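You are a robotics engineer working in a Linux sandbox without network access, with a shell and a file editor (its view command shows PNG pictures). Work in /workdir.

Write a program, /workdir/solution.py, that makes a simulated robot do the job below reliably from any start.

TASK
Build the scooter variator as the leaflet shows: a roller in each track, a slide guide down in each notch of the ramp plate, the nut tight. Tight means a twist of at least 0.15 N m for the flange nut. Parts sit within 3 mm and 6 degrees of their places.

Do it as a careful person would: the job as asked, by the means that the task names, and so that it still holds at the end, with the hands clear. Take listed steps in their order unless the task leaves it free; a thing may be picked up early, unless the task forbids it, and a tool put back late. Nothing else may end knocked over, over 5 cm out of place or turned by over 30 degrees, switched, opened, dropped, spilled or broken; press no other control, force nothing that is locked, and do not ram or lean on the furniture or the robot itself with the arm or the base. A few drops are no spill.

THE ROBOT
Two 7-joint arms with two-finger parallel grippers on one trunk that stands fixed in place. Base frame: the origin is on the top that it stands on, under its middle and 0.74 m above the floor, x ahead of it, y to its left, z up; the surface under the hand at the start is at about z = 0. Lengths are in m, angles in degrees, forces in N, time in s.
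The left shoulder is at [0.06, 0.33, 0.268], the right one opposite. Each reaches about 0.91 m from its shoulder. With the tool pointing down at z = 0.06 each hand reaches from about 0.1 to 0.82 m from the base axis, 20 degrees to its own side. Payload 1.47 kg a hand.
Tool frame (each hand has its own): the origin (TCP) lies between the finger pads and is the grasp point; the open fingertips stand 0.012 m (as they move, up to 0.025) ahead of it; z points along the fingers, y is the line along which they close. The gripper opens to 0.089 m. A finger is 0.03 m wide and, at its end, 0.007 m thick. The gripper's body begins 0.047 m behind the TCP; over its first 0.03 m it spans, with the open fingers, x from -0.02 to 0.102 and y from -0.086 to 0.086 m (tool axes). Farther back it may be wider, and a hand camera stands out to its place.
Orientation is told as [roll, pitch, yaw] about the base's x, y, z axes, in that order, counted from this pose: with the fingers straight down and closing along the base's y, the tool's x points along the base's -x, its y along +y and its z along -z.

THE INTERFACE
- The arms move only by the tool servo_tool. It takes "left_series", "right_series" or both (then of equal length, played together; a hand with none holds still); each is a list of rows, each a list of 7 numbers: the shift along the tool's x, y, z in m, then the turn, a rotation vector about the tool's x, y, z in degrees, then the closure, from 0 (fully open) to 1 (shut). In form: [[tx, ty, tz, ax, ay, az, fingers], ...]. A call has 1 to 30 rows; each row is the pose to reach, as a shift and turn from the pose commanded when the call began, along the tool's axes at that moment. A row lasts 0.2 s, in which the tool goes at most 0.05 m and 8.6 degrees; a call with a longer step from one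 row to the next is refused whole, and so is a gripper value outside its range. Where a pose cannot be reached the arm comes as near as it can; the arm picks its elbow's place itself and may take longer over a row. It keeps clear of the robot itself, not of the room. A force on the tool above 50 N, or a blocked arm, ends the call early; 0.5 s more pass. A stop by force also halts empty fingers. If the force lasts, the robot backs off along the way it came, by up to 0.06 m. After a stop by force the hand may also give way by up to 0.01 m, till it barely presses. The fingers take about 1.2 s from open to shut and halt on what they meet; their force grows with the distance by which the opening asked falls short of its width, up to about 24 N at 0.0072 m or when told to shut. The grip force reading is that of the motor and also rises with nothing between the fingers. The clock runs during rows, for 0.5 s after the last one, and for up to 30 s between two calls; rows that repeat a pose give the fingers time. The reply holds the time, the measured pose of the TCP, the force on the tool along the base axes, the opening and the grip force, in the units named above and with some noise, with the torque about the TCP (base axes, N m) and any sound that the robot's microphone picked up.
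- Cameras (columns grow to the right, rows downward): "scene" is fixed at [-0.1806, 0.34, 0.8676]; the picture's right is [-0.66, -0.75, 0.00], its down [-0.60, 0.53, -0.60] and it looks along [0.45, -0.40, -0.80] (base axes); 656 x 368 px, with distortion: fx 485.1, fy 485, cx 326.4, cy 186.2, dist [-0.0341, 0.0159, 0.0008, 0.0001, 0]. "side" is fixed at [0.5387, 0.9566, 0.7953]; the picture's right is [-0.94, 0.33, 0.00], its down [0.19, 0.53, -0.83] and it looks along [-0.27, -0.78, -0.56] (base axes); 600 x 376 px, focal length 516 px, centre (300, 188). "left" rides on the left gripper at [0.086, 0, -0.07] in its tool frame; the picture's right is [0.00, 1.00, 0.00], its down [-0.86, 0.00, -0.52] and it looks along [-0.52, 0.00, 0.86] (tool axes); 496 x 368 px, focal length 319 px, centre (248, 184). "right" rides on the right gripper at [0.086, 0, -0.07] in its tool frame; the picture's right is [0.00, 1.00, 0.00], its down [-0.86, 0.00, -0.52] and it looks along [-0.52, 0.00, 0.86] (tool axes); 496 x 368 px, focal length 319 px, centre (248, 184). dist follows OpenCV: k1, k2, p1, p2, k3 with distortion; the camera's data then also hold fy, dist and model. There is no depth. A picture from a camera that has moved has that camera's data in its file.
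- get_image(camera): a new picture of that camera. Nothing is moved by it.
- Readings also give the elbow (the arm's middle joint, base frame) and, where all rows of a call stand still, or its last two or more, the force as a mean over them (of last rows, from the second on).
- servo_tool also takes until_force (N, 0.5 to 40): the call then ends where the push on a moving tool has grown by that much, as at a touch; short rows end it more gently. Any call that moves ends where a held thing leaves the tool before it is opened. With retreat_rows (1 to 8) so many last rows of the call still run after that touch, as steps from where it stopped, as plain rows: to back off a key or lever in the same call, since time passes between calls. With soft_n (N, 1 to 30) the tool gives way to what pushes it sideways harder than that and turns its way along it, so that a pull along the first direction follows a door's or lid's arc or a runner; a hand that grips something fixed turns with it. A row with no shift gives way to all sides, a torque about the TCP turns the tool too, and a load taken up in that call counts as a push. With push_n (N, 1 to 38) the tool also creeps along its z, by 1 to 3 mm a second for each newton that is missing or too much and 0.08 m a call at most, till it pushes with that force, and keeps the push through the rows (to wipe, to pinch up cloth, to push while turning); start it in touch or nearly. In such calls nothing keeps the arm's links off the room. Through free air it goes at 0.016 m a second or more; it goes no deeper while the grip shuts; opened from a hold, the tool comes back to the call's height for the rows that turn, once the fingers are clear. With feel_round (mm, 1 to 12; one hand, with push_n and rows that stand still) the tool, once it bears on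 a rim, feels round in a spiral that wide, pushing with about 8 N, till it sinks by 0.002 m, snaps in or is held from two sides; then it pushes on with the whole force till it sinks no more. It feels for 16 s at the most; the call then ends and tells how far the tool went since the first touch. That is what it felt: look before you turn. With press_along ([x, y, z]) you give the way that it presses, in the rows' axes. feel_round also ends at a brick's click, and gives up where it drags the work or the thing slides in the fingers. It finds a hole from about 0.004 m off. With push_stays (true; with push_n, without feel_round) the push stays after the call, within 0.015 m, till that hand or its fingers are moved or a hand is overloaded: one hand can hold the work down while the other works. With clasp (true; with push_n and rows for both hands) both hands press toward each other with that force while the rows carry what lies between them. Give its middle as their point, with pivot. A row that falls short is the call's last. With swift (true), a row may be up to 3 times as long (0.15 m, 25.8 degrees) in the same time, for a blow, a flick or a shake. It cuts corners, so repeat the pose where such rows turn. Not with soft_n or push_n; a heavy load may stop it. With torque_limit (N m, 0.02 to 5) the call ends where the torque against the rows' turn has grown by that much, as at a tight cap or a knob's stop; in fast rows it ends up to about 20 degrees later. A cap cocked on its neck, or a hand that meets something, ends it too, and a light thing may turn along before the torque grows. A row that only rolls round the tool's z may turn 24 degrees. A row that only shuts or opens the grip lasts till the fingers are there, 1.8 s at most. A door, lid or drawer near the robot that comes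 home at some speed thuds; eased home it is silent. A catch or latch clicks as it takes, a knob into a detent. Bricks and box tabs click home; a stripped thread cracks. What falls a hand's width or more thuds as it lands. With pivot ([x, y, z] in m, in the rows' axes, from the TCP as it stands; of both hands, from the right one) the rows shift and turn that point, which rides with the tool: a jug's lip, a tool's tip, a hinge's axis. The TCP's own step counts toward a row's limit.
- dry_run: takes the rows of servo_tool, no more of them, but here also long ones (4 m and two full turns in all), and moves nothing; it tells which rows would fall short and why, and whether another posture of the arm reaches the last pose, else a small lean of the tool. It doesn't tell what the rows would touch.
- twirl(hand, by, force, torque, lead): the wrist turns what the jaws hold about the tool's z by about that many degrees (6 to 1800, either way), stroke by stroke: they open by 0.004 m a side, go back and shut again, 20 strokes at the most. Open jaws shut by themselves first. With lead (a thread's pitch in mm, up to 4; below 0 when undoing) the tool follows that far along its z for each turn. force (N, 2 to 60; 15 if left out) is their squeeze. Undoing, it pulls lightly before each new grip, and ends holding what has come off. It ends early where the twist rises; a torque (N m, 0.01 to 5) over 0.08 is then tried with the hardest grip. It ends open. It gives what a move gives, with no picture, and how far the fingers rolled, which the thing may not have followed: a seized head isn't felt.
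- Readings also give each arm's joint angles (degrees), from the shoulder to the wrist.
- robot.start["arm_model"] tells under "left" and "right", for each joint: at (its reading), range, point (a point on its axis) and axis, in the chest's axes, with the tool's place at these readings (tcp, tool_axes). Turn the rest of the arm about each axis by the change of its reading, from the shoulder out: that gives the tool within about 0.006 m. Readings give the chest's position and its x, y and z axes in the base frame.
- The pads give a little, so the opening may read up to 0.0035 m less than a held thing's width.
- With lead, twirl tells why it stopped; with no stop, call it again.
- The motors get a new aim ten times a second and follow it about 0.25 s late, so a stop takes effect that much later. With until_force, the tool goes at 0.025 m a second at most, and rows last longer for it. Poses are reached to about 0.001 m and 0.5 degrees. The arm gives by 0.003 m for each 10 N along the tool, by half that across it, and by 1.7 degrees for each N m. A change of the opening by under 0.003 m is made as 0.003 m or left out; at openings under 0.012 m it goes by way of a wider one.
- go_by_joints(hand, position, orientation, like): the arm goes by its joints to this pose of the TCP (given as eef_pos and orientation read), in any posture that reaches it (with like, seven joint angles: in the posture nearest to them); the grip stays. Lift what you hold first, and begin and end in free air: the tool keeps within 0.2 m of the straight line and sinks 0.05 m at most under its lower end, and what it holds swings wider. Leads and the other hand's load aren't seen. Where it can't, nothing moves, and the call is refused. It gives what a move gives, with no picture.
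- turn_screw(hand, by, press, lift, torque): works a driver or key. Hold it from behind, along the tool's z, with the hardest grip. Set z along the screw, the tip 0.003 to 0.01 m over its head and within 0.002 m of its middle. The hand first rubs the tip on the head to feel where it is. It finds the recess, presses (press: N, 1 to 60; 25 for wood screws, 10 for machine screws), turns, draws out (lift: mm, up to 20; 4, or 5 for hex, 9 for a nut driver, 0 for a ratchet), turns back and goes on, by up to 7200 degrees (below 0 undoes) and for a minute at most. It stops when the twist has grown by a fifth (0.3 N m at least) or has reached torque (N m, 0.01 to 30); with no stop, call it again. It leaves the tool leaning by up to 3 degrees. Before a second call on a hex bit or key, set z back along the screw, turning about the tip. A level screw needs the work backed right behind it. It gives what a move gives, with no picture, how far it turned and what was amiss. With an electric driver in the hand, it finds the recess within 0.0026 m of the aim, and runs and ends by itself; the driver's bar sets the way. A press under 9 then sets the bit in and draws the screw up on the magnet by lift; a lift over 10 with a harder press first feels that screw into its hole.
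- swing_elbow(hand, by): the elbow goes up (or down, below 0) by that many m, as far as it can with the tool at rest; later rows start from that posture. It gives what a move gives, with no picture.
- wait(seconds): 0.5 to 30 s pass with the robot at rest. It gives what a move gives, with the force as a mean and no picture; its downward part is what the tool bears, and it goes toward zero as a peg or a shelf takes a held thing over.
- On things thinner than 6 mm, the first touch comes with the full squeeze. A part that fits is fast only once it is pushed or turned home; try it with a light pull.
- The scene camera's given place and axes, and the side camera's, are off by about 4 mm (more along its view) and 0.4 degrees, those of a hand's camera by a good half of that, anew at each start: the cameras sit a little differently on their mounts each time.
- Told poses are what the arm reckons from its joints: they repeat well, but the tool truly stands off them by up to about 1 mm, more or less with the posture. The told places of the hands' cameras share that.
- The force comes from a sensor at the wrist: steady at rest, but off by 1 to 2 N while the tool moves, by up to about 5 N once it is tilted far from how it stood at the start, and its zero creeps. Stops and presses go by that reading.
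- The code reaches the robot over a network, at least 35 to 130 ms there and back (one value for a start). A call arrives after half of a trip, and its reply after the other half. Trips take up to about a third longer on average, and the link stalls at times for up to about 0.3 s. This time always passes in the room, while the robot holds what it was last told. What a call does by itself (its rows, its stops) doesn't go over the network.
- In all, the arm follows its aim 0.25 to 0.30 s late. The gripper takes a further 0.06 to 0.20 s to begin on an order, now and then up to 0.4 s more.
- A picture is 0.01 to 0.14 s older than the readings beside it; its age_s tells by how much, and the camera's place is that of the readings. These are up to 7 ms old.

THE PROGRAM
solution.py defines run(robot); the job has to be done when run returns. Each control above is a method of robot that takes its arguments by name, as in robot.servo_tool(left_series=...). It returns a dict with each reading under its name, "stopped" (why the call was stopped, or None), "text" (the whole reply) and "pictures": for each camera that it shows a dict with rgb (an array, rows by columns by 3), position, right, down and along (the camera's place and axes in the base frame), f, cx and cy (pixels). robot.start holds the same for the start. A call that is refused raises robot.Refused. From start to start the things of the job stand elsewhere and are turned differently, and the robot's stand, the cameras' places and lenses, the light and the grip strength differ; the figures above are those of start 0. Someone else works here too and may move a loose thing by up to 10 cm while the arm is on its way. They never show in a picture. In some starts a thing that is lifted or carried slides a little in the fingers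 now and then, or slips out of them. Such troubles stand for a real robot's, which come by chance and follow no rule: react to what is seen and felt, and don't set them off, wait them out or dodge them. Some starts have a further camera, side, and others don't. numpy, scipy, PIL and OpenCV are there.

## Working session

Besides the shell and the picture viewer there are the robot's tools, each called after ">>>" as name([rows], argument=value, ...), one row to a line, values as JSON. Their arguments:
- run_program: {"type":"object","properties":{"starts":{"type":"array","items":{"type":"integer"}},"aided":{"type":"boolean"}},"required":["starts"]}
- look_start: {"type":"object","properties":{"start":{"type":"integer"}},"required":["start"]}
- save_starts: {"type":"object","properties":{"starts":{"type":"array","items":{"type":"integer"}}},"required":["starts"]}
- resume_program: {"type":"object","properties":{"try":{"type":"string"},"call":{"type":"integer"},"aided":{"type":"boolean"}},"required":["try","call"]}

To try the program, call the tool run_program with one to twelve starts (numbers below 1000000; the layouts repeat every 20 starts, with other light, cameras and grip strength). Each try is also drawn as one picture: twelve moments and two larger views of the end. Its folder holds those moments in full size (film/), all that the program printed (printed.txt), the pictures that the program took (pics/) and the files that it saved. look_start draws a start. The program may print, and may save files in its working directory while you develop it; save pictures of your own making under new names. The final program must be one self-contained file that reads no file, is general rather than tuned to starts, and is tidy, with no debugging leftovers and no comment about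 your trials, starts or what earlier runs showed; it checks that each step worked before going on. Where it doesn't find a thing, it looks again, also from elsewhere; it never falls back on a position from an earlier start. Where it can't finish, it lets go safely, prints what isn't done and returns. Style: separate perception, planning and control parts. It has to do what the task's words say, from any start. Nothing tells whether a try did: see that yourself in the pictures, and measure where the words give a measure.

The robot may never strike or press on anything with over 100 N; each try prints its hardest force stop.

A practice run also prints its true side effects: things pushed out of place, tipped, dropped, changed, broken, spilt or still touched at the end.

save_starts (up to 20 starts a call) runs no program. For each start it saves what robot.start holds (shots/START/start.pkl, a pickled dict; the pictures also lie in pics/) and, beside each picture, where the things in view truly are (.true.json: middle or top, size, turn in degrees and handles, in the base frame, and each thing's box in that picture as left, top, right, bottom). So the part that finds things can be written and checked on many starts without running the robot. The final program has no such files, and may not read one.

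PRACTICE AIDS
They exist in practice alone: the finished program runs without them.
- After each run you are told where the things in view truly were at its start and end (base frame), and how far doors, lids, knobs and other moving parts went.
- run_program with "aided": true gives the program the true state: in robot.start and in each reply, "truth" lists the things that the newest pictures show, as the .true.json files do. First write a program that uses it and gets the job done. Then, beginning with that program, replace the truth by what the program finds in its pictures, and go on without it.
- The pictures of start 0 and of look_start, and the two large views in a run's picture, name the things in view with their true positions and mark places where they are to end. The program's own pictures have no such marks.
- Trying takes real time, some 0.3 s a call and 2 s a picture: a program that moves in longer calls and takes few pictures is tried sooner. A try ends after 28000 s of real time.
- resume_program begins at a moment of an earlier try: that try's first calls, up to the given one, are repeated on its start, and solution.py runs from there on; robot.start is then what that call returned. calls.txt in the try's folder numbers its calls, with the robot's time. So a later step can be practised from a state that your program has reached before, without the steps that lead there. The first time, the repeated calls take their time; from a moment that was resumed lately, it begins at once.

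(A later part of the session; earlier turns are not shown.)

```bash
cd /workdir && cat dev/src/1_base.py dev/src/2_models.py dev/src/3_fit.py
```

```text
"""Builds the scooter variator: sleeve, six rollers, ramp plate, three slide guides, flange nut.

Lengths are in m, angles in degrees, forces in N.  The file has four parts:
geometry, perception, planning and control.
"""
import copy
import itertools
from dataclasses import dataclass
from operator import attrgetter, itemgetter

import cv2
import numpy as np
from scipy import ndimage
from scipy.spatial.transform import Rotation

# ======================================================================================
# Geometry
# ======================================================================================

DOWN = np.diag([-1.0, 1.0, -1.0])  # tool axes with the fingers straight down, at yaw 0
UP = np.array([0.0, 0.0, 1.0])
first, second, by_score = itemgetter(0), itemgetter(1), attrgetter("score")


def wrap(angle, period=360.0):
    return (angle + period / 2) % period - period / 2


def turn(angle, axis="z"):
    return Rotation.from_euler(axis, angle, degrees=True).as_matrix()


def heading(angle):
    return np.array([np.cos(np.radians(angle)), np.sin(np.radians(angle)), 0.0])


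def azimuth(vector):
    return float(np.degrees(np.arctan2(vector[1], vector[0])))


def unit(vector):
    return vector / (np.linalg.norm(vector) + 1e-12)


def angle_between(a, b):
    return float(np.degrees(np.arctan2(np.linalg.norm(np.cross(a, b)), a @ b)))


def swing(a, b):
    """The least rotation that takes the direction a to b."""
    return Rotation.from_rotvec(unit(np.cross(a, b)) * angle_between(a, b), degrees=True).as_matrix()


def flat_distance(a, b):
    return float(np.hypot(a[0] - b[0], a[1] - b[1]))


@dataclass
class Pose:
    """Origin p and axes R (as columns) of a frame."""
    p: np.ndarray
    R: np.ndarray

    @staticmethod
    def level(x, y, z, yaw=0.0):
        return Pose(np.array([x, y, z], float), turn(yaw))

    @staticmethod
    def tool(x, y, z, yaw, pitch=0.0):
        """Fingers down; pitch leans the hand about their closing line, with the camera's side up."""
        return Pose(np.array([x, y, z], float), turn(yaw) @ DOWN @ turn(pitch, "y"))

    def __matmul__(self, other):
        return Pose(self.p + self.R @ other.p, self.R @ other.R)

    def inverse(self):
        return Pose(-self.R.T @ self.p, self.R.T)

    def outward(self, points):
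        return points @ self.R.T + self.p

    def inward(self, points):
        return (points - self.p) @ self.R

    def moved(self, twist):
        """Shifted by twist[:3] and turned about its origin by the rotation vector twist[3:]."""
        return Pose(self.p + twist[:3], Rotation.from_rotvec(twist[3:]).as_matrix() @ self.R)

    def raised(self, rise):
        return Pose(self.p + rise * UP, self.R)

    def at_height(self, z):
        return Pose(np.array([self.p[0], self.p[1], z]), self.R)

    @property
    def yaw(self):
        return azimuth(self.R[:, 1]) - 90.0


def ring(radius, corners=32, phase=0.0):
    angles = np.radians(phase + np.arange(corners) * 360.0 / corners)
    return radius * np.c_[np.cos(angles), np.sin(angles)]


def rectangle(x0, x1, y0, y1):
    return np.array([[x0, y0], [x1, y0], [x1, y1], [x0, y1]])


def repeated(outline, angles):
    return [np.asarray(outline) @ turn(angle)[:2, :2].T for angle in angles]


def bounded(planes, top=2.0):
    """A convex obstacle as rows of (outward normal, offset); the last row is its top."""
    return np.vstack([planes, [0, 0, 1, top]])


def block(outline, top):
    """An upright obstacle; the outline runs anticlockwise."""
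    sides = np.roll(outline, -1, 0) - outline
    normals = sides[:, ::-1] * [1, -1] / np.linalg.norm(sides, axis=1, keepdims=True)
    return bounded(np.c_[normals, np.zeros(len(sides)), (normals * outline).sum(1)], top)


def post(centre, radius, top):
    return block(ring(radius * 1.035, 12) + centre[:2], top)


def placed(outline, pose):
    return outline @ turn(pose.yaw)[:2, :2].T + pose.p[:2]


def hull(points):
    return cv2.convexHull(np.asarray(points, np.float32))[:, 0].astype(float)


def distances(obstacles, points):
    """Distance from each point to the nearest of the obstacles; below 0 inside one."""
    planes = np.vstack([obstacle[:-1] for obstacle in obstacles])
    firsts = np.cumsum([0] + [len(obstacle) - 1 for obstacle in obstacles[:-1]])
    beside = np.maximum.reduceat(points @ planes[:, :3].T - planes[:, 3], firsts, axis=-1)
    above = points[..., 2:] - [obstacle[-1, 3] for obstacle in obstacles]
    return np.where((beside > 0) & (above > 0), np.hypot(beside, above), np.maximum(beside, above)).min(-1)


def gap(obstacles, centres, radii):
    """The least distance between the balls and the obstacles; below 0 where they overlap."""
    return float(np.min(distances(obstacles, centres) - radii))


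class Shape:
    """A solid made of upright prisms, each given as (bottom, top, outline, holes...)."""

    def __init__(self, spacing, *prisms):
        self.prisms, points, tangents, flanks = [], [], [], []
        for bottom, top, *outlines in prisms:
            starts = np.vstack(outlines)
            sides = np.vstack([np.roll(o, -1, 0) - o for o in outlines])
            before = np.vstack([o - np.roll(o, 1, 0) for o in outlines])
            self.prisms.append((bottom, top, starts, sides, outlines))
            for start, side, last in zip(starts, sides, before):
                edges = [(np.r_[start, z], np.r_[side, 0.0], np.zeros(4)) for z in (bottom, top)]
                rounded = side @ last > 0.9 * np.linalg.norm(side) * np.linalg.norm(last)
                edges.append((np.r_[start, bottom], UP * (top - bottom), np.r_[last, side] * rounded))
                for origin, edge, flank in edges:
                    length = np.linalg.norm(edge)
                    count = max(1, round(length / spacing))
                    points += [origin + edge * (i + 0.5) / count for i in range(count)]
                    tangents += [edge / length] * count
                    flanks += [flank] * count
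        self.points, self.tangents, self.flanks = map(np.array, (points, tangents, flanks))
        self.radius = np.linalg.norm(self.points, axis=1).max() + spacing

    def edges(self, eye):
        """Edge points with their directions; on round faces only the outline seen from eye."""
        sight, f = self.points - eye, self.flanks
        keep = ((f[:, 0] * sight[:, 1] - f[:, 1] * sight[:, 0])
                * (f[:, 2] * sight[:, 1] - f[:, 3] * sight[:, 0])) <= 0
        return self.points[keep], self.tangents[keep]

    def cast(self, eye, rays):
        """Distance along each unit ray from eye to the solid, inf for a miss."""
        hits = np.full(len(rays), np.inf)
        near = np.flatnonzero(eye @ eye - (rays @ eye) ** 2 < self.radius ** 2)
        dx, dy, dz = rays[near].T[..., None].astype(np.float32) + np.float32(1e-9)
        for bottom, top, starts, sides, _ in self.prisms:
            (ax, ay), (sx, sy) = (starts - eye[:2]).T.astype(np.float32), sides.T.astype(np.float32)
            across = dx * sy - dy * sx + np.float32(1e-15)
            along, where = (ax * sy - ay * sx) / across, (ax * dy - ay * dx) / across
            crossed = (where >= 0) & (where < 1)
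            ends = (bottom - eye[2]) / dz, (top - eye[2]) / dz
            enter, leave = np.maximum(np.minimum(*ends), 0), np.maximum(*ends)
            crossed &= along > enter
            hit = np.where(crossed.sum(1) % 2 == 1, enter[:, 0], np.where(crossed, along, np.inf).min(1))
            hits[near] = np.minimum(hits[near], np.where(hit < leave[:, 0], hit, np.inf))
        return hits


# ---- The things of the job.  Loose parts have their origin at their middle. ------------

LEAFLET_WIDTH, LEAFLET_TOP = 0.42, 0.28
LEAFLET_SLOPE, STEEPEST_SLOPE = 62.5, 75.0  # the steepest is taken for leaflets of other jobs
RIBS = (60.0, 180.0, 300.0)
TRACKS = tuple(30.0 + 60.0 * i for i in range(6))


def slotted(back, half_width):
    """Outline of a slide guide, with its slot toward +x."""
    half = [(back, half_width), (0.0065, half_width), (0.0065, 0.0023), (0.0, 0.0023)]
    return np.array(half + [(x, -y) for x, y in reversed(half)])


def notched_disc():
    arc = [0.0485 * heading(a)[:2] for a in np.linspace(7.1, 112.9, 20)]
    return np.vstack(repeated([(0.0366, -0.006), (0.0366, 0.006)] + arc, (0, 120, 240)))


def track_walls():
    arc = [0.0506 * heading(a)[:2] for a in np.linspace(10.0, 50.0, 6)]
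    return repeated([(0.0153, 0.0088)] + arc, TRACKS)


BASE = Shape(0.003, (0.0, 0.008, rectangle(-0.074, 0.074, -0.074, 0.074)))
RIB_SET = Shape(0.001, (0.044, 0.059, *repeated(rectangle(0.043, 0.051, -0.0013, 0.0013), RIBS)))
PULLEY = Shape(0.003,
               (0.0, 0.008, rectangle(-0.074, 0.074, -0.074, 0.074)),
               (0.026, 0.030, ring(0.0624, 64)),
               (0.030, 0.056, ring(0.0538, 64), ring(0.0506, 64)),
               (0.030, 0.044, *track_walls()),
               (0.030, 0.042, ring(0.0175), ring(0.0133)),
               (0.044, 0.059, *repeated(rectangle(0.043, 0.051, -0.0013, 0.0013), RIBS)),
               (0.030, 0.077, ring(0.0055, 16)))


@dataclass(eq=False)
class Kind:
    """A sort of loose part.  Directions are in the part's own frame."""
    name: str
    shape: Shape
    colour: str
    patches: list   # (radius, height) of the patch of that colour that it may show from above
    rests: list     # (axes, least turn that looks the same) for each way to lie; the first is that of its seat
    ups: list       # directions that may point up in its seat
    closings: list  # directions along which the fingers may close to build it in
    width: float    # between the fingers then
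    grip: float     # height of the fingertips over its middle then
    seats: list     # its places, in the pulley's frame

    def underside(self, axes):
        """How far it reaches below its middle with these axes."""
        return -(self.shape.points @ axes[2]).min()


AS_IS, ON_SIDE, UPSIDE_DOWN = np.eye(3), turn(90, "x"), turn(180, "x")
ALL_ROUND = [heading(a) for a in range(0, 360, 15)]
NUT_LEAN = 111  # as it lies on its flange's rim and on a flat

SLEEVE = Kind(
    "sleeve", Shape(0.0015, (-0.0207, 0.0207, ring(0.012), ring(0.0074))),
    colour="dark", patches=[(0.012, 0.041), (0.015, 0.015)], rests=[(AS_IS, 0), (ON_SIDE, 180)],
    ups=[UP, -UP], closings=ALL_ROUND, width=0.024, grip=0.011, seats=[Pose.level(0, 0, 0.029)])
ROLLER = Kind(
    "roller", Shape(0.001, (-0.0073, 0.0073, ring(0.0096)), (-0.0074, 0.0074, ring(0.007))),
    colour="blue", patches=[(0.009, 0.016)], rests=[(ON_SIDE, 180), (AS_IS, 0)],
    ups=ALL_ROUND, closings=[UP, -UP], width=0.015, grip=0.002,
    seats=[Pose(0.028 * heading(a) + 0.040 * UP, turn(a) @ ON_SIDE) for a in TRACKS])
PLATE = Kind(
    "ramp plate", Shape(0.002, (-0.007, -0.004, notched_disc()), (-0.004, 0.007, ring(0.014), ring(0.0073, 24))),
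    colour="grey", patches=[(0.046, 0.003)], rests=[(AS_IS, 120)],
    ups=[UP], closings=ALL_ROUND, width=0.028, grip=-0.002, seats=[Pose.level(0, 0, 0.057, RIBS[0])])
GUIDE = Kind(
    "slide guide", Shape(0.001, (-0.0085, 0.0, slotted(-0.0043, 0.0057)), (0.0, 0.0085, slotted(-0.0065, 0.008))),
    colour="cream", patches=[(0.008, 0.013)],
    rests=[(axes, 360) for axes in (AS_IS, UPSIDE_DOWN, ON_SIDE, ON_SIDE.T, turn(90, "y"), turn(-90, "y"))],
    ups=[UP], closings=ALL_ROUND[6::12], width=0.016, grip=0.002,
    seats=[Pose(0.0418 * heading(a) + 0.053 * UP, turn(a)) for a in RIBS])
NUT = Kind(
    "flange nut", Shape(0.001, (-0.006, -0.004, ring(0.0134), ring(0.006, 24)),
                        (-0.004, 0.006, ring(0.01097, 6, 30.0), ring(0.006, 24))),
    colour="brass", patches=[(0.012, 0.008)], rests=[(AS_IS, 60), (UPSIDE_DOWN, 60), (turn(NUT_LEAN, "y"), 360)],
    ups=[UP], closings=ALL_ROUND[::4], width=0.019, grip=-0.0015, seats=[Pose.level(0, 0, 0.070)])
KINDS = (SLEEVE, ROLLER, PLATE, GUIDE, NUT)


def finger_reach(width):
    """How far the fingertips stand ahead of the TCP at this opening."""
    return np.sqrt(0.055 ** 2 - (width / 2 - 0.009) ** 2) - 0.030


def finger_shape(width):
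    """What the two fingers hide from the hand's camera, in the tool frame."""
    tip, y = finger_reach(width), width / 2

    def pair(half_length, thickness):
        return repeated(rectangle(-half_length, half_length, y - 0.0002, y + thickness), (0, 180))

    return Shape(0.01, (tip - 0.07, tip, *pair(0.0165, 0.0078)), (tip - 0.07, tip - 0.007, *pair(0.009, 0.015)),
                 (tip - 0.07, tip - 0.032, *pair(0.018, 0.030)), (tip - 0.07, tip - 0.044, *pair(0.018, 0.060)))


# ======================================================================================
# Perception
# ======================================================================================

def colour_masks(rgb):
    """Masks of the colours that tell the things apart, judged against the green of the table."""
    red, light, blue = cv2.split(np.log(cv2.GaussianBlur(rgb.astype(np.float32), None, 0.7) + 4))
    overexposed = np.minimum(red, light) > np.log(245)
    red, blue = red - light, blue - light
    greenness = -np.maximum(red, blue) * (light > 3.5)
    table = greenness >= 0.5 * np.percentile(greenness, 98)
    red, blue = red - np.median(red[table]), blue - np.median(blue[table])
    green = np.hypot(red, blue) < 0.13
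    lighting = ndimage.median_filter(np.where(green, light, np.median(light[table]))[4::8, 4::8], 11)
    light = light - cv2.resize(lighting, light.shape[::-1])
    grey = (abs(red - 0.29) < 0.11) & (abs(blue - 0.13) < 0.1)
    pale = light > 0.6 - 0.4 * cv2.blur(green.astype(np.float32), (25, 25))  # the pulley is bright too, the table isn't
    cream = (abs(red - 0.31) < 0.12) & (blue > -0.3) & ((blue < 0.03) | (blue < 0.22) & pale)
    return {"table": green & (light > -0.4), "grey": grey, "dark": grey | green & (light < -0.4) | (light < -0.9),
            "blue": blue > 0.4, "brass": blue < -0.3, "warm": red - blue > 0.4, "red": (red > 0.55) & (blue > 0.05),
            "wood": (abs(red - 0.53) < 0.12) & (abs(blue + 0.15) < 0.17),
            "cream": cream | overexposed, "glare": (light > 0.55) | overexposed}


def gradient_products(rgb):
    """Products of the relative colour gradients, at twice the picture's size."""
    image = cv2.resize(rgb.astype(np.float32), None, fx=2, fy=2, interpolation=cv2.INTER_CUBIC)
    image = cv2.GaussianBlur(image, None, 1.0)
    level = cv2.GaussianBlur(image.mean(2), None, 6.0)[..., None] + 25.0
    gx, gy = (cv2.Sobel(image, cv2.CV_32F, *order) / (4 * level) for order in ((1, 0), (0, 1)))
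    return np.dstack([(gx * gx).mean(2), (gx * gy).mean(2), (gy * gy).mean(2)])


class View:
    """A picture with its camera, and the things known to stand in the way."""

    def __init__(self, picture, mount=None, blocks=()):
        self.rgb = np.ascontiguousarray(picture["rgb"])
        self.focal, self.centre = picture["f"], np.array([picture["cx"], picture["cy"]]) - 0.5
        if picture.get("dist") is not None:
            lens = np.array([[self.focal, 0, self.centre[0]], [0, picture["fy"], self.centre[1]], [0, 0, 1]])
            plain = lens.copy()
            plain[1, 1] = self.focal
            self.rgb = cv2.undistort(self.rgb, lens, np.array(picture["dist"], float), None, plain)
        axes = np.array([picture["right"], picture["down"], picture["along"]], float).T
        self.told = Pose(np.array(picture["position"], float), Rotation.from_matrix(axes).as_matrix())
        self.camera = self.told @ mount if mount else self.told
        self.blocks = list(blocks)
        self.size = np.array(self.rgb.shape[1::-1])
        self.colours, self.gradients = colour_masks(self.rgb), gradient_products(self.rgb)

    def behind(self, things):
        """The same view, with these things (shape, pose) in the way too."""
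        view = copy.copy(self)
        view.blocks = self.blocks + list(things)
        return view

    def project(self, points):
        local = self.camera.inward(points)
        return self.focal * local[..., :2] / np.maximum(local[..., 2:], 1e-3) + self.centre

    def rays(self, pixels):
        local = np.concatenate([(pixels - self.centre) / self.focal, np.ones_like(pixels[..., :1])], -1)
        return local / np.linalg.norm(local, axis=-1, keepdims=True) @ self.camera.R.T

    def shows(self, pixels, border=3):
        return ((pixels > border) & (pixels < self.size - 1 - border)).all(-1)

    def depth(self, rays, things):
        depth = np.full(len(rays), np.inf)
        for shape, pose in things:
            depth = np.minimum(depth, shape.cast(pose.inward(self.camera.p), rays @ pose.R))
        return depth

    def sees(self, points, things=()):
        sight = points - self.camera.p
        distance = np.linalg.norm(sight, axis=1)
        free = self.depth(sight / distance[:, None], self.blocks + list(things)) > distance - 0.0004
        return free & self.shows(self.project(points))

    def cover(self, things):
        """Mask of the pixels that the things cover."""
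        mask = np.zeros(self.size[::-1], np.uint8)
        for shape, pose in things:
            for bottom, top, _, _, outlines in shape.prisms:
                low, high = ([(16 * self.project(pose.outward(np.c_[o, np.full(len(o), z)]))).astype(np.int32)
                              for o in outlines] for z in (bottom, top))
                walls = [np.stack([a, np.roll(a, 1, 0), np.roll(b, 1, 0), b], 1) for a, b in zip(low, high)]
                for polygons in [low, high] + [[wall] for wall in np.vstack(walls)]:
                    cv2.fillPoly(mask, polygons, 1, shift=4)
        return mask > 0

    def contrast(self, pixels, normals):
        """Relative change of colour per pixel across edges with these normals; pixels is (n, m, 2)."""
        xx, xy, yy = cv2.remap(self.gradients, (2 * pixels + 0.5).astype(np.float32), None, cv2.INTER_LINEAR).T
        nx, ny = normals.T
        across = np.maximum(xx * nx * nx + 2 * xy * nx * ny + yy * ny * ny, 0)
        return (across ** 1.5 / (xx + yy + 1e-9)).T

    def edges(self, shape, pose):
        """The shape's edge points that are in sight, their pixels and their normals in the picture."""
        points, tangents = shape.edges(pose.inward(self.camera.p))
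        points, tangents = pose.outward(points), tangents @ pose.R.T
        seen = self.sees(points, [(shape, pose)])
        points, pixels = points[seen], self.project(points[seen])
        along = self.project(points + 1e-4 * tangents[seen]) - pixels
        along /= np.linalg.norm(along, axis=1, keepdims=True) + 1e-12
        return points, pixels, along[:, ::-1] * [1, -1]


def clarity(contrast):
    """How surely there is an edge, from 0 to 1."""
    return contrast ** 2 / (contrast ** 2 + 0.04 ** 2)


def freedoms(shifts=(), turns=()):
    """Twists for refine: each vector is one way to move, as long as the doubt about it."""
    return np.array([np.r_[v, 0, 0, 0] for v in shifts] + [np.r_[0, 0, 0, np.radians(v)] for v in turns])


ON_TABLE = freedoms(0.01 * np.eye(3)[:2], [20 * UP])
ANYHOW = freedoms(0.003 * np.eye(3), 15 * np.eye(3))
MOUNT_DOUBT = np.r_[[0.003] * 3, [np.radians(0.3)] * 3]


def sweep(views, shape, pose, reach, axes=np.eye(3)[:2]):
    """Tries all shifts of pose along two axes, up to reach.  Returns the best pose and its score."""
    pixel = min(np.linalg.norm(pose.p - view.camera.p) / view.focal for view in views)
    steps = np.linspace(-reach, reach, 2 * int(np.ceil(reach / (1.2 * pixel))) + 1)
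    shifts = np.array(list(itertools.product(steps, steps))) @ axes
    total, count = np.zeros(len(shifts)), 12
    for view in views:
        points, pixels, normals = (a[::1 + len(a) // 150] for a in view.edges(shape, pose))
        if len(points):
            slopes = (view.project(points[:, None] + 0.001 * axes) - pixels[:, None]) / 0.001
            total += clarity(view.contrast(pixels[:, None] + shifts @ axes.T @ slopes, normals)).sum(0)
            count += len(points)
    return Pose(pose.p + shifts[total.argmax()], pose.R), total.max() / count


def edge_offsets(view, pixels, normals, span):
    """Distance to the clearest edge near each pixel along its normal, and how clear that edge is."""
    steps = np.arange(-span - 0.5, span + 0.51, 0.5)
    profile = view.contrast(pixels[:, None] + steps[:, None] * normals[:, None], normals)
    left, middle, right = profile[:, :-2], profile[:, 1:-1], profile[:, 2:]
    merit = ((middle >= left) & (middle > right)) * np.sqrt(middle) * np.exp(-0.5 * (steps[1:-1] / span) ** 2)
    best = np.arange(len(pixels)), merit.argmax(1)
    bend = np.minimum(left[best] - 2 * middle[best] + right[best], -1e-9)
    offsets = steps[1:-1][best[1]] + np.clip(0.25 * (left[best] - right[best]) / bend, -0.25, 0.25)
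    return offsets, clarity(middle[best]) * (merit[best] > 0)


def refine(views, shape, pose, twists, spans=(3, 2, 1.5, 1), mount=None):
    """Moves pose along the twists till the shape's edges lie on those in the views.

    With mount, the camera's seat on the hand is fitted too.  Returns pose, score and mount.
    """
    total, score = np.zeros(len(twists) + (6 if mount else 0)), 0.0
    for span in spans:
        rows, offsets, weights = [], [], []
        for view in views:
            points, pixels, normals = view.edges(shape, pose)
            if len(points) < 12:
                continue
            local, slope = view.camera.inward(points), (pixels - view.centre) / view.focal
            gain = view.focal / local[:, 2:] * np.c_[normals, -(normals * slope).sum(1)]
            world = gain @ view.camera.R.T
            row = np.c_[world, np.cross(points - pose.p, world)] @ twists.T
            rows.append(np.c_[row, -np.c_[gain, np.cross(local, gain)] * MOUNT_DOUBT] if mount else row)
            offset, weight = edge_offsets(view, pixels, normals, span)
            offsets.append(offset)
            weights.append(weight)
        if not rows:
            return pose, 0.0, mount
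        rows, offsets, weights = np.vstack(rows), np.concatenate(offsets), np.concatenate(weights)
        step = np.zeros_like(total)
        for tolerance in np.geomspace(span, 0.4, 6):
            weighted = rows.T * (weights / (1 + ((offsets - rows @ step) / tolerance) ** 2))
            step = np.linalg.solve(weighted @ rows + np.eye(len(step)), weighted @ offsets - total)
        total += step
        score = float(np.mean(weights * np.exp(-0.5 * ((offsets - rows @ step) / 0.7) ** 2)))
        pose = pose.moved(step[:len(twists)] @ twists)
        if mount:
            mount = mount @ Pose.level(0, 0, 0).moved(step[-6:] * MOUNT_DOUBT)
            for view in views:
                view.camera = view.told @ mount
    return pose, score, mount
```

```bash
cd /workdir && cat dev/src/6_plan.py
```

```text
# ======================================================================================
# Planning
# ======================================================================================

class Chain:
    """Kinematics of one arm, from the model that the robot tells at the start."""

    def __init__(self, start, hand):
        model, chest = start["arm_model"][hand], np.array(start["chest axes"])
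        self.at = np.array(model["at"])
        self.low, self.high = np.array(model["range"]).T
        self.points = np.array(model["point"] + [model["tcp"]]) @ chest + start["chest position"]
        axes = np.array(model["axis"]) @ chest
        self.axes = axes / np.linalg.norm(axes, axis=1, keepdims=True)
        self.tool = Rotation.from_matrix((np.array(model["tool_axes"]) @ chest).T).as_matrix()
        self.shoulder = self.points[0]
        self.side = np.sign(self.shoulder[1])
        self.home = Pose.tool(0.33, 0.36 * self.side, 0.32, -110 * self.side)  # out of the other arm's way

    def forward(self, joints):
        """For rows of joint angles: the seven joints' points and the TCP, the joints' axes, the tool's axes."""
        joints = np.atleast_2d(joints)
        R = np.tile(np.eye(3), (len(joints), 1, 1))
        points, axes = [np.tile(self.shoulder, (len(joints), 1))], []
        for j in range(7):
            axes.append(R @ self.axes[j])
            R = R @ Rotation.from_rotvec(np.outer(joints[:, j] - self.at[j], self.axes[j]), degrees=True).as_matrix()
            points.append(points[-1] + R @ (self.points[j + 1] - self.points[j]))
        return np.stack(points, 1), np.stack(axes, 1), R @ self.tool

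    def pose(self, joints):
        points, _, R = self.forward(joints)
        return Pose(points[0, 7], R[0])

    def solve(self, pose, wrist=0.0):
        """Elbow-up joint angles for a tool pose with joint 5 at the angle wrist, or None."""
        bearing = azimuth(pose.p - self.shoulder) * np.sign(self.axes[0, 2])
        joints = np.array([bearing, -10, 0, 140, wrist, -30 if wrist else 50, 0])
        free = [0, 1, 2, 3, 5, 6] if pose.R[2, 2] < -0.99 else list(range(7))
        for count in range(40):
            points, axes, R = (a[0] for a in self.forward(joints))
            error = np.r_[pose.p - points[7], 0.2 * Rotation.from_matrix(pose.R @ R.T).as_rotvec()]
            if np.abs(error).max() < 1e-4:
                return joints if self.allows(joints) else None
            if count == 0:
                joints[6] = np.degrees(error[3:] @ axes[6] / 0.2)
                continue
            slopes = np.c_[np.cross(axes, points[7] - points[:7]), 0.2 * axes][free]
            step = np.degrees(np.linalg.solve(slopes @ slopes.T + 1e-4 * np.eye(len(free)), slopes @ error))
            joints[free] += step / max(1, np.abs(step).max() / 15)
            joints[6] = wrap(joints[6])
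        return None

    def allows(self, joints):
        return bool(np.all((joints > self.low + 3) & (joints < self.high - 3)))

    def cover(self, joints, balls):
        """Centres (rows, n, 3) and radii of balls that cover the links, then of these balls round the hand."""
        points, _, R = self.forward(joints)
        shoulder, elbow, wrist, tcp = points[:, 0], points[:, 3], points[:, 4], points[:, 7]
        links = [shoulder + (elbow - shoulder) * t for t in (0.0, 0.35, 0.7)] + [elbow]
        links += [elbow + (wrist - elbow) * t for t in (0.3, 0.6, 1.0)]
        links += [tcp - R[:, :, 2] * z for z in (0.25, 0.18)]
        hand = tcp[:, None] + balls[:, :3] @ R.transpose(0, 2, 1)
        radii = np.r_[0.12, 0.09, 0.09, 0.11, 0.09, 0.09, 0.10, 0.055, 0.05, balls[:, 3]]
        return np.concatenate([np.stack(links, 1), hand], 1), radii


def hand_balls(width):
    """Balls (x, y, z, radius in the tool frame) that cover the hand at this opening, with a margin."""
    tip, y = finger_reach(width), width / 2
    half = [(x, y + 0.0035, tip - z, 0.005) for x in np.linspace(-0.0125, 0.0125, 5) for z in (0.005, 0.013, 0.024)]
    half += [(x, y + 0.008, tip - z, 0.007) for x in (-0.003, 0.003) for z in (0.015, 0.026)]
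    half += [(0, y + 0.016, tip - 0.054, 0.024), (0, y + 0.034, tip - 0.078, 0.03), (0, 0.03, -0.105, 0.045)]
    half = np.array(half)
    rest = [(0.086, 0, -0.078, 0.034), (0.055, 0, -0.10, 0.025), (-0.04, 0, -0.135, 0.045), (0, 0, -0.15, 0.05)]
    return np.vstack([half, half * [1, -1, 1, 1], rest])


TABLE = bounded([0, 0, 1, 0])


class Planner:
    """Finds postures and joint routes for one arm that keep clear of the room and of the other arm."""

    WRISTS = (0.0, 165.0, -165.0)  # the turned-over wrist reaches close to the arm's own foot

    def __init__(self, chain, obstacles, other_arm):
        """obstacles() lists what is in the room; other_arm is the centres and radii of balls that cover it."""
        self.chain, self.obstacles, self.other_arm = chain, obstacles, other_arm
        self.own_column = post(chain.shoulder, 0.058, 0.33)

    def clearance(self, joints, balls):
        """Least distance to anything, over rows of joint angles, with these balls round the hand."""
        centres, radii = self.chain.cover(joints, balls)
        others, other_radii = self.other_arm
        between = np.linalg.norm(centres[:, :, None] - others, axis=-1) - radii[:, None] - other_radii
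        return min(gap(self.obstacles() + [TABLE], centres[:, 1:], radii[1:]),
                   gap([self.own_column], centres[:, -len(balls):], balls[:, 3]), float(between.min()))

    def posture(self, poses, balls):
        """(clearance, joint angles at each pose) in the best of the wrist postures that reach them all."""
        best = (-np.inf, None)
        for wrist in self.WRISTS:
            joints = [self.chain.solve(poses[0], wrist)]
            joints += [self.chain.solve(pose, wrist) for pose in poses[1:] if joints[0] is not None]
            if all(q is not None for q in joints) and np.ptp([q[6] for q in joints]) < 90:
                joints = np.array(joints)
                between = np.vstack([joints] + [np.linspace(a, b, 5)[1:-1] for a, b in zip(joints, joints[1:])])
                best = max(best, (self.clearance(between, balls), joints), key=first)
                if wrist == 0:
                    break
        return best

    def routes(self, start, goal, balls):
        """Lists of joint angles to go through from start to goal: the clear ones, then one that barely is."""
        wanted = min(0.01, self.clearance(start, balls), self.clearance(goal, balls)) - 0.002
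        tight = []
        for stops in self._ways(start, goal):
            path = [start] + stops + [goal]
            samples = np.vstack([np.linspace(a, b, 2 + int(np.max(np.abs(b - a) / [2, 2, 4, 2, 6, 4, 8])))
                                 for a, b in zip(path, path[1:])])
            clear = self.clearance(samples, balls)
            if clear >= wanted:
                yield path[1:]
            elif clear > min(wanted, 0) - 0.005:
                tight.append((clear, path[1:]))
        yield from map(second, sorted(tight, key=first)[-1:])

    def _ways(self, start, goal):
        yield []
        ends = [(q, min(self.WRISTS, key=lambda wrist: abs(wrist - q[4]))) for q in (start, goal)]
        poses = [self.chain.pose(q) for q in (start, goal)]
        hubs = [[pose.p + UP * rise for pose in poses] for rise in (0.04, 0.1)]
        for z, radius, angle in itertools.product((0.17, 0.28), (0.29, 0.35), (45, 20, 65, 0)):
            hub = self.chain.shoulder * [1, 1, 0] + radius * heading(-self.chain.side * angle) + UP * z
            hubs.append([hub, hub])
        for points in hubs:
            stops = []
            for point, (end, wrist) in zip(points, ends):
                facing = azimuth(point - self.chain.shoulder) + (0 if wrist else 180)
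                stops.append(self.chain.solve(Pose.tool(*point, facing), wrist))
                if stops[-1] is not None:
                    stops[-1][6] = end[6]
            if all(q is not None for q in stops):
                yield stops


CARRY_HEIGHT = 0.087  # of the underside of what is carried: over the shaft's end
FINGER_PLAY = 0.006   # on each side of a part, as the fingers come down
PITCHES = (0, 20, -20, 35, -35, 55)  # by which a hand may lean to get at a part


@dataclass
class Grasp:
    arm: object
    tool: Pose
    joints: np.ndarray  # at the carrying height over it
    width: float
    play: float
    turning: float = None  # if the part is only to be laid down again: its turn about the closing line

    @property
    def to_build(self):
        return self.turning is None


@dataclass
class Seating:
    index: int          # of the seat
    pose: Pose          # of the part in it
    joints: np.ndarray  # at the carrying height over it


def carry_pose(tool, held, underside=CARRY_HEIGHT):
    """The tool pose straight above or below at which the held part's underside is at that height."""
    return tool.raised(underside - tool.outward(held.points)[:, 2].min())


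def in_hand(tool, part):
    return Part(part.kind, tool.inverse() @ part.pose)


def load_balls(held):
    """Balls in the tool frame that cover a held part."""
    points = held.points[::len(held.points) // 30]
    return np.c_[points, np.full(len(points), 0.003)]


def strain(joints):
    """What speaks against a posture as such: a turned-over wrist, or its last joint near an end."""
    return 2.5 * (abs(joints[4]) > 90) + (abs(joints[6]) > 165)


def is_awkward(joints):
    """Whether any of these postures has the elbow folded tight or the wrist turned over."""
    return bool((abs(joints[:, 3:5]) > [168, 100]).any())


def effort(arm, joints, clearance=1.0):
    """What speaks against going to a posture: its strain, the way there, little room."""
    return strain(joints) + np.abs(joints - arm.joints).max() / 180 + 400 * max(0.008 - clearance, 0)


def alike(a, b):
    return flat_distance(a.p, b.p) < 0.03 and abs(wrap(a.yaw - b.yaw)) < 25


def handicap(arm, tool, part, hiding):
    """What speaks against a tool pose by a part: a long reach, a hidden part, a setback there."""
    sight = np.linspace(part.pose.p, tool.outward(arm.eye), 30)
    hidden = gap(hiding, sight, 0.004) < 0 < gap(hiding, sight[0], 0)
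    return 3 * (flat_distance(arm.chain.shoulder, tool.p) + hidden + arm.shuns(tool))


def plan_look(arms, part, hiding, yaws):
    """(arm, tool pose, joint angles) to look at the part from above, if possible from none of these yaws; or None."""
    options, z = [], max(part.points[:, 2].max() + 0.07, 0.115)
    for back, pitch in ((0.0, 0), (0.04, 0), (0.04, -25), (0.09, -25)):
        for arm, yaw in itertools.product(arms, range(0, 360, 30)):
            tool = Pose.tool(*(part.pose.p - back * heading(yaw))[:2], z + back / 2, yaw, pitch)
            clear, joints = arm.planner.posture([tool], hand_balls(0.04))
            if clear > 0.002:
                repeats = sum(abs(wrap(yaw - other)) < 50 for other in yaws)
                cost = effort(arm, joints[0], clear) + handicap(arm, tool, part, hiding) + 2 * repeats + 30 * back
                options.append((cost, arm, tool, joints[0]))
        if options and min(options, key=first)[0] < 4:
            break
    return min(options, key=first)[1:] if options else None


def plan_seat(arm, held, seats):
    """The easiest way to bring the held part to one of the seats, which maps indices to poses; or None."""
    options, kind = [], held.kind
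    balls = np.vstack([hand_balls(kind.width), load_balls(held)])
    for (index, seat), yaw in itertools.product(seats.items(), range(0, 360, kind.rests[0][1] or 30)):
        pose = Pose(seat.p, turn(yaw) @ seat.R)
        clear, joints = arm.planner.posture([carry_pose(pose @ held.pose.inverse(), held)], balls)
        if clear > 0:
            cost = effort(arm, joints[0]) + (kind is NUT) * abs(joints[0][6]) / 30
            options.append((cost, Seating(index, pose, joints[0])))
    return min(options, key=first)[1] if options else None


def as_seated(tool, part):
    """The part in the tool frame, with the axes that it has in its seat."""
    along = part.pose.R[:, 2 if part.kind is ROLLER else 1]
    along, up = (-along if part.kind is ROLLER else along), part.up
    axes = np.array([np.cross(along, up), along, up]).T @ part.kind.rests[0][0]
    return in_hand(tool, Part(part.kind, Pose(part.pose.p, axes)))


def plan_grasp(arms, part, seats, hiding):
    """The easiest grasp from which the part can be put in its seat, or None."""
    kind, options = part.kind, []
    if part.lean > 30:
        return None
    for arm, closing, play in itertools.product(arms, kind.closings, (FINGER_PLAY, FINGER_PLAY / 2)):
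        y, z = part.pose.R @ closing, -part.up
        tool = Pose(part.pose.p - z * (kind.grip + finger_reach(kind.width)), np.array([np.cross(y, z), y, z]).T)
        if play == FINGER_PLAY or len(options) < 2:
            above = carry_pose(tool, in_hand(tool, part))
            clear, joints = arm.planner.posture([above, tool], hand_balls(kind.width + 2 * play))
            if clear > -0.001:
                grasp = Grasp(arm, tool, joints[0], kind.width, play)
                cost = effort(arm, joints[0], clear) + handicap(arm, tool.raised(0.03), part, hiding)
                options.append((cost + 2 * (play < FINGER_PLAY) - 8 * is_over(grasp), grasp))
    least, best = np.inf, None
    for cost, grasp in sorted(options, key=first):
        seating = cost < least and plan_seat(grasp.arm, as_seated(grasp.tool, part), seats[grasp.arm])
        if seating and cost + strain(seating.joints) < least:
            least, best = cost + strain(seating.joints), grasp
    return best


def fingertip_depth(axes, width):
    """How far the lower corner of the fingers reaches below the TCP."""
    return 0.015 * abs(axes[2, 0]) - finger_reach(width) * axes[2, 2]


def over(grasp, part, room):
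    """The tool pose straight over the grasp with so much room between the fingertips and the part."""
    return grasp.tool.at_height(part.points[:, 2].max() + room + fingertip_depth(grasp.tool.R, grasp.width))


def is_over(grasp):
    """Whether the hand stands just over this grasp."""
    aim, tool = grasp.arm.aim, grasp.tool
    return flat_distance(tool.p, aim.p) < 0.008 and abs(wrap(tool.yaw - aim.yaw)) < 12 and aim.p[2] - tool.p[2] < 0.05


def pinch(part, axes, turning, play, obstacles, margin):
    """(merit, tool pose, width) of the best place for pads with these axes on a part that is to be turned; or None."""
    points = (part.points - part.pose.p) @ axes
    x, z = np.mgrid[-0.02:0.021:0.002, -0.016:0.013:0.001].reshape(2, -1)  # where the fingers end
    inside = np.minimum(0.015 - abs(points[:, 0] - x[:, None]), z[:, None] - points[:, 2])
    hold, faces = 1.0, []
    for outward in (points[:, 1], -points[:, 1]):
        faces.append(np.where(inside > -0.001, outward, 0.0).max(1))
        touching = abs(outward - faces[-1][:, None]) < 0.0005
        hold = np.minimum(hold, (np.clip(inside / 0.004, 0, 1) * touching).sum(1) / (touching.sum(1) + 1))
    widths = faces[0] + faces[1]
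    after = (axes @ turn(turning, "y"))[2]
    drop = (points @ after).min() - (x * after[0] + z * after[2] - 0.015 * abs(after[0]))
    merit = 10 * np.minimum(hold, 0.4) - 200 * np.maximum(drop, 0) - 30 * abs(x) - 100 * widths
    lowest = part.pose.p[2] + x * axes[2, 0] + z * axes[2, 2] - 0.015 * abs(axes[2, 0])
    good = np.flatnonzero((hold > 0.1) & (lowest > 0.002) & (widths > 0.008) & (widths < 0.07))
    tcps = part.pose.p + np.c_[x, faces[0] - widths / 2, z - finger_reach(np.minimum(widths, 0.07))] @ axes.T
    balls = hand_balls(widths[good].max(initial=0.0) + 2 * play)
    room = distances(obstacles, tcps[good, None] + balls[:, :3] @ axes.T) - balls[:, 3]
    best = max(good[(room > margin).all(1)], key=merit.item, default=None)
    return None if best is None else (merit[best], Pose(tcps[best], axes), widths[best])


def ways_to_turn(part):
    """(yaw, pitch, turning) of hands that close on the part's faces, and can turn it toward standing right."""
    for closing in {GUIDE: ALL_ROUND[::6], NUT: ALL_ROUND[2::4]}.get(part.kind, ALL_ROUND[::2]) + [UP, -UP]:
        y = part.pose.R @ closing
        if abs(y[2]) < 0.3:
            ups = [part.pose.R @ up for up in part.kind.ups if abs(up @ closing) < 0.1]
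            least = min((azimuth([up[2], np.cross(up, UP) @ y]) for up in ups), key=abs, default=0.0)
            upside_down = abs(least) > 150
            needed = [least, -least] if upside_down else [least] * (abs(least) > 30)
            limits = [180 - NUT_LEAN] if upside_down and part.kind is NUT else [90, 78]
            for turning in {round(np.clip(angle, -most, most)) for angle in needed for most in limits}:
                yield azimuth(y) - 90, 0.12 * abs(turning) - turning / 2, turning
            yield from itertools.product([azimuth(y) - 90], PITCHES, [0])


def plan_turn(arms, part, obstacles):
    """A grasp to turn the part toward the way it's built in, or at least to move it to more room; or None."""
    nearby = [obstacle for obstacle in obstacles if gap([obstacle], part.pose.p, 0) < 0.12] + [TABLE]
    roomy = itertools.product(ways_to_turn(part), (FINGER_PLAY, FINGER_PLAY / 2))
    cramped = itertools.product(itertools.product(range(0, 360, 15), PITCHES, [0]), [FINGER_PLAY / 3])
    for ways, margin in ((roomy, 0.0), (cramped, -0.0016)):
        options = []
        for (yaw, pitch, turning), play in ways:
            found = pinch(part, Pose.tool(0, 0, 0, yaw, pitch).R, turning, play, nearby, margin)
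            if found:
                merit, tool, width = found
                merit += abs(turning) / 12 + 300 * play - abs(pitch) / 40
                merit -= 3 * sum(arm.shuns(tool) for arm in arms)
                options.append((merit, tool, width, play, turning))
        for _, tool, width, play, turning in sorted(options, key=first, reverse=True):
            poses = [carry_pose(tool, in_hand(tool, part)), tool]
            for arm in sorted(arms, key=lambda arm: abs(flat_distance(arm.chain.shoulder, tool.p) - 0.4)):
                clear, joints = arm.planner.posture(poses, hand_balls(width + 2 * play))
                if clear < margin - 0.001 or turning and is_awkward(joints):
                    continue
                if any(arm.planner.routes(arm.joints, joints[0], arm.hand_balls())):
                    return Grasp(arm, tool, joints[0], width, play, turning)
    return None


def set_downs(arm, held, axes, spots):
    """(tool pose, joint angles above it) of ways to lay the held part on the spots, with the tool leaning like axes."""
    balls = hand_balls(arm.width + 0.01)
    for spot in spots[:40]:
        options = []
        for yaw in range(0, 360, 30):
            R = turn(yaw) @ axes
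            tool = carry_pose(Pose(spot - R @ held.pose.p, R), held, 0.0005)
            tool = tool.at_height(max(tool.p[2], fingertip_depth(R, arm.width) + 0.001))
            clear, joints = arm.planner.posture([carry_pose(tool, held), tool], balls)
            if clear > -0.0005 and not is_awkward(joints):
                options.append((effort(arm, joints[0]), tool, joints[0]))
        yield from (option[1:] for option in sorted(options, key=first))


def plan_set_down(arm, held, axes, spots):
    """The easiest of these ways after which the part stands right or can be turned on; else any, or None."""
    def leads_on(tool):
        laid = Part(held.kind, tool @ held.pose)
        if laid.lean < 30:
            return True
        grasp = plan_turn([arm, arm.partner], laid, arm.planner.obstacles())
        return grasp is not None and grasp.turning != 0

    plans = list(itertools.islice(set_downs(arm, held, axes, spots), 24))
    return next((plan for plan in plans if leads_on(plan[0])), plans[0] if plans else None)
```

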